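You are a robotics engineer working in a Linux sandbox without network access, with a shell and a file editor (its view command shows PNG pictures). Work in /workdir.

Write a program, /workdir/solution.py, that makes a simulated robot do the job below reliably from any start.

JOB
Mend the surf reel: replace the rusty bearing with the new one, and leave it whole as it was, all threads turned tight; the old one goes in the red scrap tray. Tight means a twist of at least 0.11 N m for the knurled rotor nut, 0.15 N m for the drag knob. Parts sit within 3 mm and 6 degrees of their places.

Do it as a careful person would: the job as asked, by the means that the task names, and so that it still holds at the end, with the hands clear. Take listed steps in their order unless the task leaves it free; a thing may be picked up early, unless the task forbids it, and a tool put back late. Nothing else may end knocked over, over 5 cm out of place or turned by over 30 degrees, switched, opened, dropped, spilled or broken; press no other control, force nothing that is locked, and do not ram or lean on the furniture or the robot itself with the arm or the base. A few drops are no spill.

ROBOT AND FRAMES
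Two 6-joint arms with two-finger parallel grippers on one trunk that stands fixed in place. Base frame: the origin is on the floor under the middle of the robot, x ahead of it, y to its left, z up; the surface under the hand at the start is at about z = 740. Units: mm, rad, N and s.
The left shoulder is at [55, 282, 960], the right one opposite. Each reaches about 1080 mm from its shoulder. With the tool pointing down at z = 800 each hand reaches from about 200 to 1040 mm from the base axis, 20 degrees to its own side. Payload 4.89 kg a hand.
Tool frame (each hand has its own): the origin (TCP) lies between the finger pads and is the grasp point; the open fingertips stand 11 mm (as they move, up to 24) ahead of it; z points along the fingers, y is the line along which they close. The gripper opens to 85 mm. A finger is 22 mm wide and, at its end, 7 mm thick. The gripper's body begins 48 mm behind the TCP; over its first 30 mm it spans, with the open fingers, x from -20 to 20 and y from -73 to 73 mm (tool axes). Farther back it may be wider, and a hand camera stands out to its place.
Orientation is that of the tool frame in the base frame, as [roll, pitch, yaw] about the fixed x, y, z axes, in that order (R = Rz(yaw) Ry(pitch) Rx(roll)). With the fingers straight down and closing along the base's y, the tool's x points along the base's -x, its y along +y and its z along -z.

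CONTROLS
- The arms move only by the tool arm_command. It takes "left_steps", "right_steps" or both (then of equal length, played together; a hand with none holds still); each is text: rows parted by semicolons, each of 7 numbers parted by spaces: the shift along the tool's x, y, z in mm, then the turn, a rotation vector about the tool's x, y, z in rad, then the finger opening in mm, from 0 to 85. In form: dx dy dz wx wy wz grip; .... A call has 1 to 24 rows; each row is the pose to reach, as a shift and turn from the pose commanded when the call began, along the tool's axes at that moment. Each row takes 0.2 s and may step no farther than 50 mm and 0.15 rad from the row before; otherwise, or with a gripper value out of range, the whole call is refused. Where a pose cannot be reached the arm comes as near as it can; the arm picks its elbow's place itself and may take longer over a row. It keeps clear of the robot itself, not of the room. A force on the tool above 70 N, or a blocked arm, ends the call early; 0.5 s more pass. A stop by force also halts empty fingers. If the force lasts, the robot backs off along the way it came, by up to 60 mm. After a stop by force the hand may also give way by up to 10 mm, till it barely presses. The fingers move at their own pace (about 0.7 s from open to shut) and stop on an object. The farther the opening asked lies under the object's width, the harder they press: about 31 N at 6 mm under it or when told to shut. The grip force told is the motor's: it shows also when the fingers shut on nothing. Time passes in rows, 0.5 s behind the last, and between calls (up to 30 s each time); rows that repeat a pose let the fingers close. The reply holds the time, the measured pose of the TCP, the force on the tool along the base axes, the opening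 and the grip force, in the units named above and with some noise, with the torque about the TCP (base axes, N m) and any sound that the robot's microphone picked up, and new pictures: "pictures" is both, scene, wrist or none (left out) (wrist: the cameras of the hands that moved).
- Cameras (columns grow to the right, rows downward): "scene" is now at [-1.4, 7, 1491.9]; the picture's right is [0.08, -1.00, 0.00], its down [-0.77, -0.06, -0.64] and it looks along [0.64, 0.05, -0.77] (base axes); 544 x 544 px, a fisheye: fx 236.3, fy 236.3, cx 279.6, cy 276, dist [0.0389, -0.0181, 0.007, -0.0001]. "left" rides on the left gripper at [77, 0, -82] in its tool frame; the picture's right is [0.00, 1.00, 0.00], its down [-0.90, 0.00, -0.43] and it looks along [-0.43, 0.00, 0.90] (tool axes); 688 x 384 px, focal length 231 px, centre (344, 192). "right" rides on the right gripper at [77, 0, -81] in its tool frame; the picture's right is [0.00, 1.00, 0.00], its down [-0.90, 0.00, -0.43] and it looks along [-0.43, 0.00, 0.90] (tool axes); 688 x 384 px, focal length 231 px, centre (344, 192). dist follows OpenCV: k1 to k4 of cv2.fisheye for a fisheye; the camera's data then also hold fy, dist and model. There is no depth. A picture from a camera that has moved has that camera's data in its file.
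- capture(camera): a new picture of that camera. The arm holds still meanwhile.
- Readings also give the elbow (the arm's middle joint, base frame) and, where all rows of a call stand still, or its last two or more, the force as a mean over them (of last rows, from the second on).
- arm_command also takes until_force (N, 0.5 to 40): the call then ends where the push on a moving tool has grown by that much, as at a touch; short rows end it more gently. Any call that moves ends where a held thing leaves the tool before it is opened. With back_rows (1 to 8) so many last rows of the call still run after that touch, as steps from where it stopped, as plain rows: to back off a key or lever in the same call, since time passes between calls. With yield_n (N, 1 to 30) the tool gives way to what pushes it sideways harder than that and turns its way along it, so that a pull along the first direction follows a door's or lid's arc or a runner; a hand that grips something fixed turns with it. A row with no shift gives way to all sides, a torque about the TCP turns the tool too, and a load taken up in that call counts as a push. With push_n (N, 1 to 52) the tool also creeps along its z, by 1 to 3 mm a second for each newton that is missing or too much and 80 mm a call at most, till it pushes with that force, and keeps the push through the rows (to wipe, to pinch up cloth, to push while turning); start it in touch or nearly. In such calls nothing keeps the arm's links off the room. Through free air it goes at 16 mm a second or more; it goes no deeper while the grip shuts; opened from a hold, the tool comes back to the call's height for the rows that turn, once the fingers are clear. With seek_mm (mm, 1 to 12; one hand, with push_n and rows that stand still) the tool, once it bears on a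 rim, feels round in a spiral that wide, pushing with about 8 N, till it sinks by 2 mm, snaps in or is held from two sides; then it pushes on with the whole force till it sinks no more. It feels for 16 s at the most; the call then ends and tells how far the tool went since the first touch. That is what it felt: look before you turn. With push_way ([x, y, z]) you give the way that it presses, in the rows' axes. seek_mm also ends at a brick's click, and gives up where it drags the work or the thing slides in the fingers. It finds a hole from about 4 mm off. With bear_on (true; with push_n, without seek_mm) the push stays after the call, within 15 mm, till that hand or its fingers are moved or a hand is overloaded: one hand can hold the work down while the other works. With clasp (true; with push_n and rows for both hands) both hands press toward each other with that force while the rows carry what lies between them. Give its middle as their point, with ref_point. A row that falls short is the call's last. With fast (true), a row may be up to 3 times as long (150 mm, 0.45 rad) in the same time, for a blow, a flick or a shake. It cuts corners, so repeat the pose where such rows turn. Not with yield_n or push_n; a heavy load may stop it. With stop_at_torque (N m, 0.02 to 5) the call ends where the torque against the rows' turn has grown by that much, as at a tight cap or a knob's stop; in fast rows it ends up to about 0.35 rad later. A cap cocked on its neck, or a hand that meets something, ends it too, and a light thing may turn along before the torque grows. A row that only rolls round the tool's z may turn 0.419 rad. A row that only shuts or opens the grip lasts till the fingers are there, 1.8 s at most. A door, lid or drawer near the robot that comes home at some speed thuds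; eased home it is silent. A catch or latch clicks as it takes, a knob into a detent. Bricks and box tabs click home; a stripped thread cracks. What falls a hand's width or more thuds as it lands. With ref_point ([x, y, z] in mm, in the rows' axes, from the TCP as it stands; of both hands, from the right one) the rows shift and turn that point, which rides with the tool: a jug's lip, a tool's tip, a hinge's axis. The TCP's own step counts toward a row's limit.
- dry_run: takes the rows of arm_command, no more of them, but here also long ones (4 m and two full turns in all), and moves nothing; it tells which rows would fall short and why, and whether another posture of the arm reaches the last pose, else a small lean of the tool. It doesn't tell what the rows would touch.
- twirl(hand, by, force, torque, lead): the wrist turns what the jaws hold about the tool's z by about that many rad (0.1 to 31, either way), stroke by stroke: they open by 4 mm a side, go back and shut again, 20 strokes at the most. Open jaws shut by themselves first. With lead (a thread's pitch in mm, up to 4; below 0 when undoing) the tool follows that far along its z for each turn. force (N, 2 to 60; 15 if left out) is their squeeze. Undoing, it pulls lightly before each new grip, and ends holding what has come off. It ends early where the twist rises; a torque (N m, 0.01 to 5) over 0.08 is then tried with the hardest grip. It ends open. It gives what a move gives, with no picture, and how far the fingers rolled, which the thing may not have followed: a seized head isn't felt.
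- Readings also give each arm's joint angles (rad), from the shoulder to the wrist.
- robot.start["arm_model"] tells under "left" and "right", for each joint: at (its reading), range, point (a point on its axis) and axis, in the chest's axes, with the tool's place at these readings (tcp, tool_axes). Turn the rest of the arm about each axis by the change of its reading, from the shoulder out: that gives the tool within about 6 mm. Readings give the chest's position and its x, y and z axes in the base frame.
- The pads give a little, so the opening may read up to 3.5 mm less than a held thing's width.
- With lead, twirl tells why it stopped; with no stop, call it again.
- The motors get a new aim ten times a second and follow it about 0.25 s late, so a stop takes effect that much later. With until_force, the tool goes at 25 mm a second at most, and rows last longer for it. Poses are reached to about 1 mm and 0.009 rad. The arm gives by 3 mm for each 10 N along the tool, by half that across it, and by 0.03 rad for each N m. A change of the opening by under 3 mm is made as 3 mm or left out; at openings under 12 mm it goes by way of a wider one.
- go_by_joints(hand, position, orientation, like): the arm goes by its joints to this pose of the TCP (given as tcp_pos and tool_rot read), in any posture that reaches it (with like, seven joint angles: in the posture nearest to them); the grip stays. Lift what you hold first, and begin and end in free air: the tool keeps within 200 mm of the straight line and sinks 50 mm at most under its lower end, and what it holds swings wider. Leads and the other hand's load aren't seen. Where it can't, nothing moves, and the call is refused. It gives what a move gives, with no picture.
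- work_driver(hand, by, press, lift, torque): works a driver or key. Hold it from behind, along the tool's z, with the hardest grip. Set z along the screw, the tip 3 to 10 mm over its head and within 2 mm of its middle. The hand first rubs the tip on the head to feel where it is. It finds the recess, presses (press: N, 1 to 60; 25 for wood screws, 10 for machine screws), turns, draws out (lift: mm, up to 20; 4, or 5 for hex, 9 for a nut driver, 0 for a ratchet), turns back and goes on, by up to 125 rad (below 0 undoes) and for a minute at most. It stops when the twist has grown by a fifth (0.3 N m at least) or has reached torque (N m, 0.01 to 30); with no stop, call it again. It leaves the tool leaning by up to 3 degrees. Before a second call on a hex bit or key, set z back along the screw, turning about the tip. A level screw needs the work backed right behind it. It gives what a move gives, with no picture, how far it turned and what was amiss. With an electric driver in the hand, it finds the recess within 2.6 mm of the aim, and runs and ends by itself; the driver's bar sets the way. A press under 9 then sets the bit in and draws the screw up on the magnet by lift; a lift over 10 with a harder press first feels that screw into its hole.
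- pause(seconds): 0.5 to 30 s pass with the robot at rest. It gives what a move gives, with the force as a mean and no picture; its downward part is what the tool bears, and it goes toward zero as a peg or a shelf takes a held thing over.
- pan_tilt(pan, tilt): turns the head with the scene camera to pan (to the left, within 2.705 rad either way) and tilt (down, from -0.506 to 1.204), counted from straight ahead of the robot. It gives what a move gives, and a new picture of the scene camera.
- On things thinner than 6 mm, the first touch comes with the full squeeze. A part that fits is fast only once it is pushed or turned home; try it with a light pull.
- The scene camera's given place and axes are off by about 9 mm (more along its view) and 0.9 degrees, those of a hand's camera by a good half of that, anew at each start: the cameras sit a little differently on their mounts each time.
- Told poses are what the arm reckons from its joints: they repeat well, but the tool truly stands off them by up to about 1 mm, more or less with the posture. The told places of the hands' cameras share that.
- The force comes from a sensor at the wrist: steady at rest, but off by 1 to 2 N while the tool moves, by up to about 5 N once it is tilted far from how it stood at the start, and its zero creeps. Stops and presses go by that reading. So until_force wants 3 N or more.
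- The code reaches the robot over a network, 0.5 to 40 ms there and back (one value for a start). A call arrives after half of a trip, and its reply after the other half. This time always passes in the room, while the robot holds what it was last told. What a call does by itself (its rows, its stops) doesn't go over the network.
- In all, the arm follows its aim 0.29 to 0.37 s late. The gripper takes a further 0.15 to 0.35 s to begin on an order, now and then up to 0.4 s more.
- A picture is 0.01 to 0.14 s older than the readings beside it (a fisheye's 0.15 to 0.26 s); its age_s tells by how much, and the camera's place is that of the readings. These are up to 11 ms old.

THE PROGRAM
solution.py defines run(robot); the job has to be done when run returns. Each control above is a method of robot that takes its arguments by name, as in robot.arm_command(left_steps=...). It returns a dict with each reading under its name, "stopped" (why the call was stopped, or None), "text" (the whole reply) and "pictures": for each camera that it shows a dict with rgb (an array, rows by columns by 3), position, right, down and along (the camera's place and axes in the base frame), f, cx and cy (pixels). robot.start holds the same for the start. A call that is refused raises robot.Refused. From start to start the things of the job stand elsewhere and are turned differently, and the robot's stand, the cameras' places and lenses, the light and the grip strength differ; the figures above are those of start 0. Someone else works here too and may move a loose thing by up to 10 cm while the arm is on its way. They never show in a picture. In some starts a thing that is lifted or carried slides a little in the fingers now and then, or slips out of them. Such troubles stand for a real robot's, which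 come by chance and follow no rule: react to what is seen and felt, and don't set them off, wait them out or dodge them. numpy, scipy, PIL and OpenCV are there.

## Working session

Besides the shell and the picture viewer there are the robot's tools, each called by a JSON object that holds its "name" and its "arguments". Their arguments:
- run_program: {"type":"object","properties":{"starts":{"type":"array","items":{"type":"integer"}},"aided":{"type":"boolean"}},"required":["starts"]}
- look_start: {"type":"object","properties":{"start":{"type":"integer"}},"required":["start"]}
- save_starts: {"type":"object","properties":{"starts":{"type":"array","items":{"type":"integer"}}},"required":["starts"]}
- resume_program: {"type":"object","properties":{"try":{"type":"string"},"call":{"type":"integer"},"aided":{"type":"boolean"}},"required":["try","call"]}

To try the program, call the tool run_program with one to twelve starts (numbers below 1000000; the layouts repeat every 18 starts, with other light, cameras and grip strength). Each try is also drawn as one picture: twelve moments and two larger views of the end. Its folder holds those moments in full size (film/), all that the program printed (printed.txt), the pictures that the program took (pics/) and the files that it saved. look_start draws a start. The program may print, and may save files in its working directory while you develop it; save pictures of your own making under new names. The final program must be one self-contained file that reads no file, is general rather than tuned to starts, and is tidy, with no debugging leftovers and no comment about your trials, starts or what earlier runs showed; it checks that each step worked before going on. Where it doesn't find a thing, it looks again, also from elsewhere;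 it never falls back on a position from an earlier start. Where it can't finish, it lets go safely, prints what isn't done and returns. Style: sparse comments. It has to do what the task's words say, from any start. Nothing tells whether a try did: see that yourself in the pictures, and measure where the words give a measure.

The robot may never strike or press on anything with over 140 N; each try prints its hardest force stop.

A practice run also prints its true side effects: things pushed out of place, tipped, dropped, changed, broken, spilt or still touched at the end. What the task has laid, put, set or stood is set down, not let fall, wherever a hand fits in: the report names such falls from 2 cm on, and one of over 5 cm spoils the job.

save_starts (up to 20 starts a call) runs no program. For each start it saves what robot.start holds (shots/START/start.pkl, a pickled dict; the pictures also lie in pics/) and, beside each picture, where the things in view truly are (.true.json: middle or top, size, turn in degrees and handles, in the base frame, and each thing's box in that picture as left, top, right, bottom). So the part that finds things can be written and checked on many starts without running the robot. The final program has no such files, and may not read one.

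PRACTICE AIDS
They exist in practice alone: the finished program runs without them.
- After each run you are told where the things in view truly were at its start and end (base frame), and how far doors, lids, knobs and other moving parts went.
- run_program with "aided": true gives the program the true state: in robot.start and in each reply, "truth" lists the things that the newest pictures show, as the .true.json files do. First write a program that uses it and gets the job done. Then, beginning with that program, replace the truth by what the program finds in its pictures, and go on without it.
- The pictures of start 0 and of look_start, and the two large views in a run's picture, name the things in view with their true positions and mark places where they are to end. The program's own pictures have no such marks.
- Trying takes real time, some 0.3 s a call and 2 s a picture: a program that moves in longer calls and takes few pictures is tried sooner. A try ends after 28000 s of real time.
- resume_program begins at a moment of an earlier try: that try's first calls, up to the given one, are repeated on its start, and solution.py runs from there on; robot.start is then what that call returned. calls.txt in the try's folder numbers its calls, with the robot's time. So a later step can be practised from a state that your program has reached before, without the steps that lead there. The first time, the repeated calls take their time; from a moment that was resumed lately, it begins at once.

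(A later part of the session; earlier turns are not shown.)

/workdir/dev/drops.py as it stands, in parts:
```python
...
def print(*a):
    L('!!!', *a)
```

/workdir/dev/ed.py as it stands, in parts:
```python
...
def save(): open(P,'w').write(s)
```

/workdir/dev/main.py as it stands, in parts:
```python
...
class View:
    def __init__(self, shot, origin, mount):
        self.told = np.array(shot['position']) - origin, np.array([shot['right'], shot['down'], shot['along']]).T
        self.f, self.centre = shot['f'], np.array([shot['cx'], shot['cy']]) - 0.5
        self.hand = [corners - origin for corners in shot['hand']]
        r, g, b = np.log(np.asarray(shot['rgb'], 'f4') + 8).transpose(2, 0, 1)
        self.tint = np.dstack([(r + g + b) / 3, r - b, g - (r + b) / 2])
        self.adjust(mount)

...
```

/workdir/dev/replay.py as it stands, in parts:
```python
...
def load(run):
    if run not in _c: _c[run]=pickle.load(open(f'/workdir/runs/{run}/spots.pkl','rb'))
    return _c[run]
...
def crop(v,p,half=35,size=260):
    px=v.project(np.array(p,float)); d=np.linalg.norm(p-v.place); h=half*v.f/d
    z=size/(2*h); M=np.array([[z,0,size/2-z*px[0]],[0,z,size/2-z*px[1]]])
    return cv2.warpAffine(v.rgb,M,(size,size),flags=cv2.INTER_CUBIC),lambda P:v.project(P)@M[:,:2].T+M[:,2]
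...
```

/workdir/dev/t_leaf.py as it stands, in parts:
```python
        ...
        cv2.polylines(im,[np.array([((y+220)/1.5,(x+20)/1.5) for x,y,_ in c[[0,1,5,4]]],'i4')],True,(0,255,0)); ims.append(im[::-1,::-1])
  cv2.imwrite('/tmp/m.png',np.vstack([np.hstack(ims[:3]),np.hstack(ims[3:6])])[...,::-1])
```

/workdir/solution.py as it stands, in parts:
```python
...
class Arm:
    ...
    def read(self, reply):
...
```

{"name": "run_program", "arguments": {"starts": [301,302,303,304,305,306,307,308,309,310,311,312]}}

```text
start 301: the program ran to its end; ended at 1095 s after 558 calls; force stops 0; side effects: none; picture: runs/040_start301/film.png
truly, at the start (base frame, mm): new bearing middle [518.0, 27.0, 744.0], turned -7.0 degrees; rotor middle [600.0, -100.0, 866.0], turned -90.0 degrees; reel spool middle [592.0, -100.0, 879.0], turned -90.0 degrees; drag knob middle [592.0, -100.0, 913.0], turned -90.0 degrees; red scrap tray top [610.0, 100.0, 744.0], turned 93.0 degrees; scrap tray middle [610.0, 100.0, 752.0], turned 93.0 degrees; locking peg middle [505.0, 508.0, 750.0], turned 0.0 degrees
truly, at the end (base frame, mm): new bearing middle [592.0, -100.0, 837.0], turned -14.0 degrees; rotor middle [600.0, -100.0, 866.0], turned -90.0 degrees; reel spool middle [592.0, -100.0, 879.0], turned -90.0 degrees; drag knob middle [592.0, -100.0, 914.0], turned 88.0 degrees; rusty bearing middle [609.0, 101.0, 748.0], turned -101.0 degrees; red scrap tray top [610.0, 100.0, 744.0], turned 93.0 degrees; leaflet middle [811.0, 1.0, 883.0], turned -91.0 degrees; scrap tray middle [610.0, 100.0, 752.0], turned 93.0 degrees
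spacer: it slipped out of the fingers
The reel is mended.

start 302: the program ran to its end; ended at 990 s after 501 calls; force stops 0; side effects: none; picture: runs/040_start302/film.png
truly, at the start (base frame, mm): new bearing middle [693.0, -109.0, 744.0], turned 87.0 degrees; rotor middle [650.0, -200.0, 866.0], turned -90.0 degrees; reel spool middle [642.0, -200.0, 879.0], turned -90.0 degrees; drag knob middle [642.0, -200.0, 913.0], turned -90.0 degrees; red scrap tray top [650.0, -7.0, 744.0], turned -36.0 degrees; scrap tray middle [650.0, -7.0, 752.0], turned -36.0 degrees
truly, at the end (base frame, mm): new bearing middle [642.0, -200.0, 837.0], turned 106.0 degrees; rotor middle [650.0, -200.0, 866.0], turned -91.0 degrees; reel spool middle [642.0, -200.0, 879.0], turned -102.0 degrees; drag knob middle [642.0, -200.0, 914.0], turned 65.0 degrees; rusty bearing middle [649.0, -5.0, 748.0], turned -73.0 degrees; red scrap tray top [650.0, -7.0, 744.0], turned -36.0 degrees; leaflet middle [865.0, -104.0, 883.0], turned -92.0 degrees; scrap tray middle [650.0, -7.0, 752.0], turned -36.0 degrees
The reel is mended.

start 303: the program ran to its end; ended at 1058 s after 520 calls; force stops 0; side effects: none; picture: runs/040_start303/film.png
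truly, at the start (base frame, mm): new bearing middle [654.0, -140.0, 744.0], turned 147.0 degrees; rotor middle [650.0, -50.0, 866.0], turned -90.0 degrees; reel spool middle [642.0, -50.0, 879.0], turned -90.0 degrees; drag knob middle [642.0, -50.0, 913.0], turned -90.0 degrees; red scrap tray top [584.0, 196.0, 744.0], turned -49.0 degrees; scrap tray middle [584.0, 196.0, 752.0], turned -49.0 degrees
truly, at the end (base frame, mm): new bearing middle [642.0, -50.0, 837.0], turned 119.0 degrees; rotor middle [650.0, -51.0, 866.0], turned -94.0 degrees; reel spool middle [642.0, -50.0, 879.0], turned -101.0 degrees; drag knob middle [642.0, -50.0, 914.0], turned 88.0 degrees; rusty bearing middle [585.0, 197.0, 748.0], turned -90.0 degrees; red scrap tray top [585.0, 196.0, 744.0], turned -49.0 degrees; leaflet middle [869.0, 11.0, 883.0], turned -90.0 degrees; scrap tray middle [585.0, 196.0, 752.0], turned -49.0 degrees
new bearing: the fingers did not close on it
The reel is mended.

start 304: the program ran to its end; ended at 1062 s after 534 calls; force stops 0; side effects: none; picture: runs/040_start304/film.png
truly, at the start (base frame, mm): new bearing middle [502.0, -62.0, 744.0], turned -158.0 degrees; rotor middle [600.0, -100.0, 866.0], turned -90.0 degrees; reel spool middle [592.0, -100.0, 879.0], turned -90.0 degrees; drag knob middle [592.0, -100.0, 913.0], turned -90.0 degrees; red scrap tray top [509.0, 128.0, 744.0], turned 76.0 degrees; scrap tray middle [509.0, 128.0, 752.0], turned 76.0 degrees
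truly, at the end (base frame, mm): new bearing middle [592.0, -100.0, 836.0], turned -164.0 degrees; rotor middle [600.0, -100.0, 866.0], turned -91.0 degrees; reel spool middle [592.0, -100.0, 879.0], turned -95.0 degrees; drag knob middle [592.0, -100.0, 914.0], turned 88.0 degrees; rusty bearing middle [508.0, 128.0, 748.0], turned -75.0 degrees; red scrap tray top [509.0, 128.0, 744.0], turned 76.0 degrees; leaflet middle [809.0, 30.0, 883.0], turned -90.0 degrees; scrap tray middle [509.0, 128.0, 752.0], turned 76.0 degrees
spacer: it slipped out of the fingers
rotor nut: the fingers did not close on it
The reel is mended.

start 305: the program ran to its end; ended at 1014 s after 494 calls; force stops 0; side effects: none; picture: runs/040_start305/film.png
truly, at the start (base frame, mm): new bearing middle [516.0, 41.0, 744.0], turned -46.0 degrees; rotor middle [600.0, -100.0, 866.0], turned -90.0 degrees; reel spool middle [592.0, -100.0, 879.0], turned -90.0 degrees; drag knob middle [592.0, -100.0, 913.0], turned -90.0 degrees; red scrap tray top [619.0, 73.0, 744.0], turned 12.0 degrees
truly, at the end (base frame, mm): new bearing middle [592.0, -100.0, 837.0], turned -45.0 degrees; rotor middle [600.0, -100.0, 866.0], turned -91.0 degrees; reel spool middle [592.0, -100.0, 879.0], turned -96.0 degrees; drag knob middle [592.0, -100.0, 914.0], turned 88.0 degrees; rusty bearing middle [620.0, 73.0, 748.0], turned -73.0 degrees; red scrap tray top [620.0, 74.0, 744.0], turned 12.0 degrees; leaflet middle [812.0, 76.0, 883.0], turned -91.0 degrees; scrap tray middle [620.0, 74.0, 752.0], turned 12.0 degrees
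The reel is mended.

start 306: the program ran to its end; ended at 1140 s after 597 calls; force stops 0; side effects: none; picture: runs/040_start306/film.png
truly, at the start (base frame, mm): new bearing middle [533.0, 24.0, 744.0], turned 53.0 degrees; rotor middle [600.0, -100.0, 866.0], turned -90.0 degrees; reel spool middle [592.0, -100.0, 879.0], turned -90.0 degrees; drag knob middle [592.0, -100.0, 913.0], turned -90.0 degrees; red scrap tray top [622.0, 140.0, 744.0], turned -90.0 degrees; scrap tray middle [622.0, 140.0, 752.0], turned -90.0 degrees; leaflet middle [800.0, 24.0, 883.0], turned -87.0 degrees
truly, at the end (base frame, mm): new bearing middle [592.0, -100.0, 836.0], turned 87.0 degrees; rotor middle [600.0, -100.0, 866.0], turned -90.0 degrees; reel spool middle [592.0, -100.0, 879.0], turned -94.0 degrees; drag knob middle [592.0, -100.0, 914.0], turned 94.0 degrees; rusty bearing middle [624.0, 139.0, 748.0], turned -90.0 degrees; red scrap tray top [623.0, 140.0, 744.0], turned -90.0 degrees; leaflet middle [800.0, 24.0, 883.0], turned -87.0 degrees; scrap tray middle [623.0, 140.0, 752.0], turned -90.0 degrees
spacer: the fingers did not close on it
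drag knob: it slipped out of the fingers
The reel is mended.

start 307: the program ran to its end; ended at 997 s after 498 calls; force stops 0; side effects: none; picture: runs/040_start307/film.png
truly, at the start (base frame, mm): new bearing middle [516.0, -63.0, 744.0], turned -121.0 degrees; rotor middle [600.0, -100.0, 866.0], turned -90.0 degrees; reel spool middle [592.0, -100.0, 879.0], turned -90.0 degrees; drag knob middle [592.0, -100.0, 913.0], turned -90.0 degrees; red scrap tray top [546.0, 137.0, 744.0], turned 74.0 degrees; scrap tray middle [546.0, 137.0, 752.0], turned 74.0 degrees
truly, at the end (base frame, mm): new bearing middle [592.0, -100.0, 837.0], turned -121.0 degrees; rotor middle [600.0, -100.0, 866.0], turned -91.0 degrees; reel spool middle [592.0, -100.0, 879.0], turned -96.0 degrees; drag knob middle [592.0, -100.0, 914.0], turned 91.0 degrees; rusty bearing middle [547.0, 137.0, 748.0], turned -93.0 degrees; red scrap tray top [546.0, 138.0, 744.0], turned 74.0 degrees; leaflet middle [802.0, 24.0, 883.0], turned -87.0 degrees; scrap tray middle [546.0, 138.0, 752.0], turned 74.0 degrees
The reel is mended.

start 308: the program ran to its end; ended at 1038 s after 517 calls; force stops 0; side effects: none; picture: runs/040_start308/film.png
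truly, at the start (base frame, mm): new bearing middle [554.0, 133.0, 744.0], turned 131.0 degrees; rotor middle [600.0, -150.0, 866.0], turned -90.0 degrees; reel spool middle [592.0, -150.0, 879.0], turned -90.0 degrees; drag knob middle [592.0, -150.0, 913.0], turned -90.0 degrees; red scrap tray top [625.0, -20.0, 744.0], turned 20.0 degrees; scrap tray middle [625.0, -20.0, 752.0], turned 20.0 degrees; leaflet middle [806.0, -35.0, 883.0], turned -86.0 degrees
truly, at the end (base frame, mm): new bearing middle [592.0, -150.0, 837.0], turned 135.0 degrees; rotor middle [600.0, -150.0, 866.0], turned -92.0 degrees; reel spool middle [592.0, -150.0, 879.0], turned -97.0 degrees; drag knob middle [592.0, -150.0, 914.0], turned 89.0 degrees; rusty bearing middle [627.0, -21.0, 748.0], turned -73.0 degrees; red scrap tray top [625.0, -20.0, 744.0], turned 20.0 degrees; leaflet middle [806.0, -35.0, 883.0], turned -86.0 degrees; scrap tray middle [625.0, -20.0, 752.0], turned 20.0 degrees
drag knob: the fingers did not close on it
The reel is mended.

start 309: the program ran to its end; ended at 992 s after 502 calls; force stops 0; side effects: none; picture: runs/040_start309/film.png
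truly, at the start (base frame, mm): new bearing middle [698.0, 196.0, 744.0], turned -127.0 degrees; rotor middle [700.0, -100.0, 866.0], turned -90.0 degrees; reel spool middle [692.0, -100.0, 879.0], turned -90.0 degrees; drag knob middle [692.0, -100.0, 913.0], turned -90.0 degrees; red scrap tray top [687.0, 86.0, 744.0], turned 150.0 degrees; locking peg middle [605.0, 508.0, 750.0], turned 0.0 degrees; locking peg middle [505.0, 508.0, 750.0], turned 0.0 degrees; scrap tray middle [687.0, 86.0, 752.0], turned 150.0 degrees
truly, at the end (base frame, mm): new bearing middle [692.0, -100.0, 837.0], turned -135.0 degrees; rotor middle [700.0, -100.0, 866.0], turned -90.0 degrees; reel spool middle [692.0, -100.0, 879.0], turned -95.0 degrees; drag knob middle [692.0, -100.0, 914.0], turned 89.0 degrees; rusty bearing middle [688.0, 84.0, 748.0], turned -73.0 degrees; red scrap tray top [687.0, 86.0, 744.0], turned 150.0 degrees; leaflet middle [916.0, 5.0, 883.0], turned -90.0 degrees; scrap tray middle [687.0, 86.0, 752.0], turned 150.0 degrees
The reel is mended.

start 310: the program ran to its end; ended at 1017 s after 518 calls; force stops 0; side effects: none; picture: runs/040_start310/film.png
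truly, at the start (base frame, mm): new bearing middle [648.0, -294.0, 744.0], turned -57.0 degrees; rotor middle [650.0, -200.0, 866.0], turned -90.0 degrees; reel spool middle [642.0, -200.0, 879.0], turned -90.0 degrees; drag knob middle [642.0, -200.0, 913.0], turned -90.0 degrees; red scrap tray top [670.0, -44.0, 744.0], turned -31.0 degrees; scrap tray middle [670.0, -44.0, 752.0], turned -31.0 degrees
truly, at the end (base frame, mm): new bearing middle [642.0, -200.0, 837.0], turned -56.0 degrees; rotor middle [650.0, -200.0, 866.0], turned -91.0 degrees; reel spool middle [642.0, -199.0, 879.0], turned -93.0 degrees; drag knob middle [642.0, -200.0, 914.0], turned 70.0 degrees; rusty bearing middle [671.0, -44.0, 748.0], turned -73.0 degrees; red scrap tray top [671.0, -43.0, 744.0], turned -31.0 degrees; leaflet middle [865.0, -113.0, 883.0], turned -92.0 degrees; scrap tray middle [671.0, -43.0, 752.0], turned -31.0 degrees
rotor nut: it slipped out of the fingers
The reel is mended.

start 311: the program ran to its end; ended at 977 s after 516 calls; force stops 0; side effects: none; picture: runs/040_start311/film.png
truly, at the start (base frame, mm): new bearing middle [503.0, 33.0, 744.0], turned -65.0 degrees; rotor middle [650.0, -100.0, 866.0], turned -90.0 degrees; reel spool middle [642.0, -100.0, 879.0], turned -90.0 degrees; drag knob middle [642.0, -100.0, 913.0], turned -90.0 degrees; red scrap tray top [688.0, 44.0, 744.0], turned 120.0 degrees
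truly, at the end (base frame, mm): new bearing middle [642.0, -100.0, 836.0], turned -73.0 degrees; rotor middle [650.0, -100.0, 866.0], turned -91.0 degrees; reel spool middle [642.0, -100.0, 879.0], turned -101.0 degrees; drag knob middle [642.0, -100.0, 914.0], turned 84.0 degrees; rusty bearing middle [689.0, 45.0, 748.0], turned -90.0 degrees; red scrap tray top [688.0, 44.0, 744.0], turned 120.0 degrees; leaflet middle [870.0, -8.0, 883.0], turned -91.0 degrees; scrap tray middle [688.0, 44.0, 752.0], turned 120.0 degrees
rotor nut: the fingers did not close on it
The reel is mended.

start 312: the program ran to its end; ended at 964 s after 484 calls; force stops 0; side effects: none; picture: runs/040_start312/film.png
truly, at the start (base frame, mm): new bearing middle [478.0, -41.0, 744.0], turned -110.0 degrees; rotor middle [600.0, -100.0, 866.0], turned -90.0 degrees; reel spool middle [592.0, -100.0, 879.0], turned -90.0 degrees; drag knob middle [592.0, -100.0, 913.0], turned -90.0 degrees; red scrap tray top [487.0, 102.0, 744.0], turned -60.0 degrees
truly, at the end (base frame, mm): new bearing middle [592.0, -100.0, 837.0], turned -107.0 degrees; rotor middle [600.0, -100.0, 866.0], turned -92.0 degrees; reel spool middle [592.0, -100.0, 879.0], turned -97.0 degrees; drag knob middle [592.0, -100.0, 914.0], turned 90.0 degrees; rusty bearing middle [487.0, 103.0, 748.0], turned -99.0 degrees; red scrap tray top [487.0, 102.0, 744.0], turned -60.0 degrees; leaflet middle [819.0, -13.0, 883.0], turned -89.0 degrees; scrap tray middle [487.0, 102.0, 752.0], turned -60.0 degrees
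The reel is mended.
```

View /workdir/runs/040_start306/film.png

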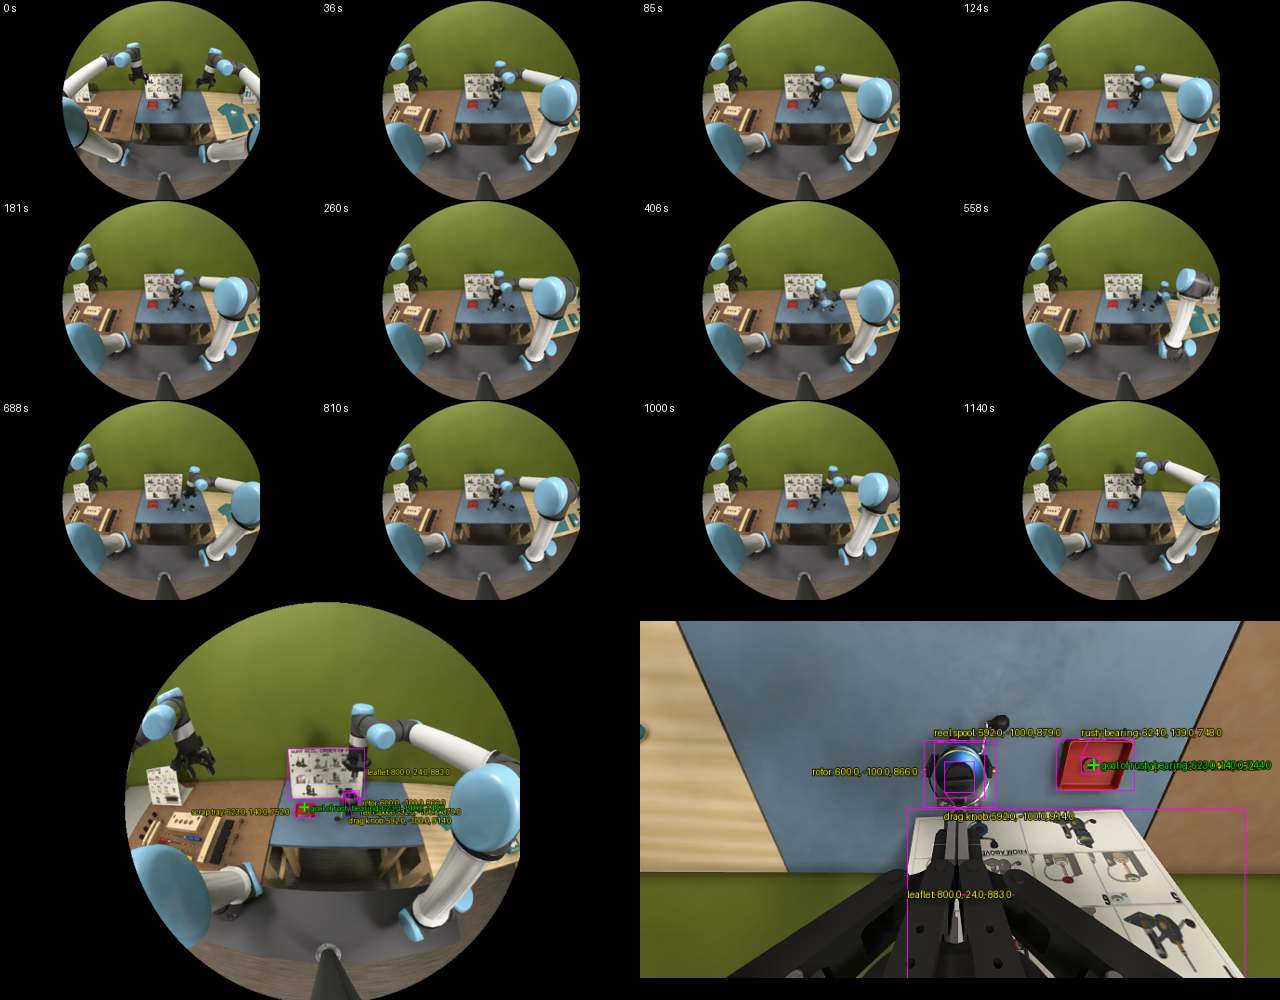

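```bash
cd /workdir && ls runs/040_start302/film | tail -4; python - <<'EOF'
from PIL import Image; import glob
for f in sorted(glob.glob('/workdir/runs/040_start302/film/*'))[-3:]: print(f,Image.open(f).size)
EOF
cmp solution.py runs/040_start312/solution.py && echo same
```

```text
08_623s.png
09_730s.png
10_856s.png
11_990s.png
/workdir/runs/040_start302/film/09_730s.png (640, 400)
/workdir/runs/040_start302/film/10_856s.png (640, 400)
/workdir/runs/040_start302/film/11_990s.png (640, 400)
same
```

```bash
cd /workdir && python - <<'EOF'
from PIL import Image
ims=[Image.open(f'/workdir/runs/040_start{s}/film.png').convert('RGB').crop((680,620,1240,880)).resize((420,195)) for s in range(301,313)]
m=Image.new('RGB',(1260,780))
for k,i in enumerate(ims): m.paste(i,(k%3*420,k//3*195))
m.save('/tmp/ends.png')
EOF
```

```text
(no output)
```

View /tmp/ends.png

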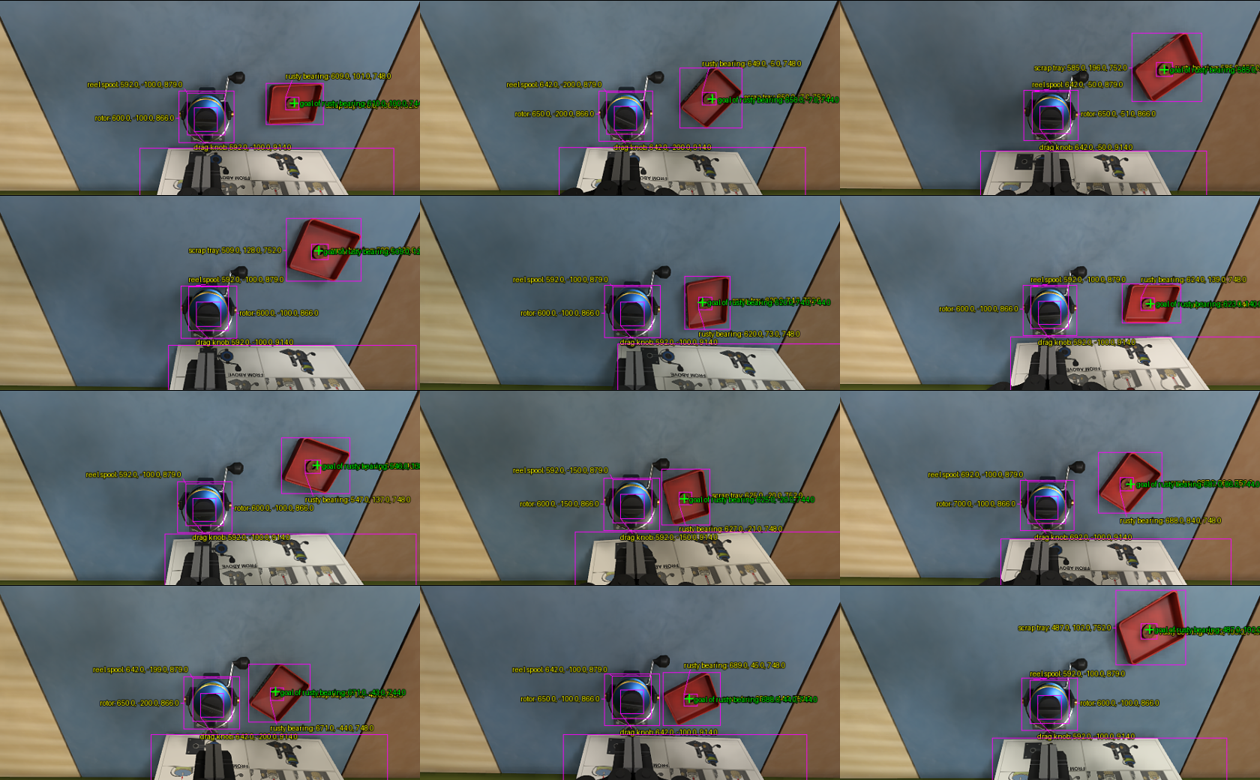

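```bash
cd /workdir && cat > /tmp/t.py <<'EOF'
import glob,json,numpy as np,cv2
from PIL import Image
rows=[]
for s in (303,304,306,308,311):
    fs=[f for f in sorted(glob.glob(f'/workdir/runs/040_start{s}/pics/*.png'),key=lambda f:int(f.split('/')[-1].split('_')[0])) if not f.split('/')[-1].startswith('000_')]
    J=[json.load(open(f[:-4]+'.json')) for f in fs]
    over=[k for k,j in enumerate(J) if k>8 and abs(j['position'][2]-(740+330+81))<6]
    print(s,len(fs),[(k,fs[k].split('/')[-1]) for k in over])
    for k in over:
        def top(i,c):
            j=J[i]; im=np.array(Image.open(fs[i]).convert('RGB'))
            g=np.stack(np.meshgrid(np.arange(-110,110,1.),np.arange(-110,110,1.),indexing='ij'),-1)+c
            P=np.dstack([g,np.full(g.shape[:2],746.)])-j['position']; d=P@np.array([j['right'],j['down'],j['along']]).T
            px=(np.array([j['cx'],j['cy']])+j['f']*d[...,:2]/np.maximum(d[...,2:],1)).astype('f4')
            o=cv2.remap(im,px,None,cv2.INTER_LINEAR).copy(); cv2.drawMarker(o,(110,110),(0,255,0),cv2.MARKER_CROSS,8); cv2.putText(o,f'{s}/{i}',(2,12),0,.4,(255,255,0)); return o
        j=J[k-1]; R=np.array([j['right'],j['down'],j['along']]); x=-0.9*R[1]-0.43*R[2]; z=-0.43*R[1]+0.9*R[2]
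        tcp=np.array(j['position'])-77*x+81*z; c=(tcp+z*(746-tcp[2])/z[2])[:2]
        rows.append(np.hstack([top(k-1,c),top(k,c)]))
rows+=[np.zeros_like(rows[0])]*(-len(rows)%3)
cv2.imwrite('/tmp/m.png',np.vstack([np.hstack(rows[i:i+3]) for i in range(0,len(rows),3)])[...,::-1])
EOF
python /tmp/t.py
```

```text
303 22 [(12, '284_right.png')]
304 24 [(14, '348_right.png')]
306 32 [(16, '441_right.png'), (25, '541_right.png')]
308 22 [(18, '487_right.png')]
311 22 [(14, '339_right.png')]
```

View /tmp/m.png

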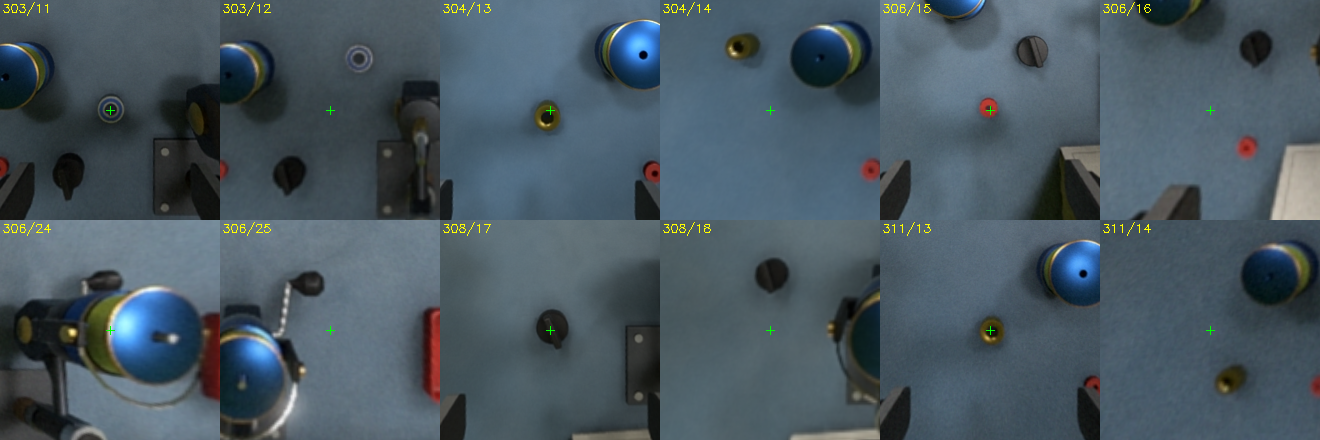

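```bash
cd /workdir && python - <<'EOF'
import ast,re
s=open('solution.py').read(); t=ast.parse(s)
names=set()
for n in ast.walk(t):
    if isinstance(n,(ast.FunctionDef,ast.ClassDef)): names.add(n.name)
    if isinstance(n,(ast.Import,ast.ImportFrom)): names|={a.asname or a.name for a in n.names}
for n in t.body:
    if isinstance(n,ast.Assign): names|={x.id for x in ast.walk(n.targets[0]) if isinstance(x,ast.Name)}
print('used once:',[n for n in names if len(re.findall(r'\b'+n+r'\b',s))<2])
print('suspect words:',re.findall(r'(?i)\b(?:debug|trial|truth|pickle|open\(|todo|drill)\w*',s))
EOF
for s in 301 312; do cmp solution.py runs/040_start$s/solution.py && echo same; done; python - <<'EOF'
import re,glob
d=f=0
for r in glob.glob('/workdir/runs/039_*/printed.txt'):
    t=open(r).read(); d+=int(re.search(r'drops: (\d+)',t)[1]); f+='failed' in t
print(d,f)
EOF
```

```text
used once: ['run']
suspect words: []
same
same
61 8
```

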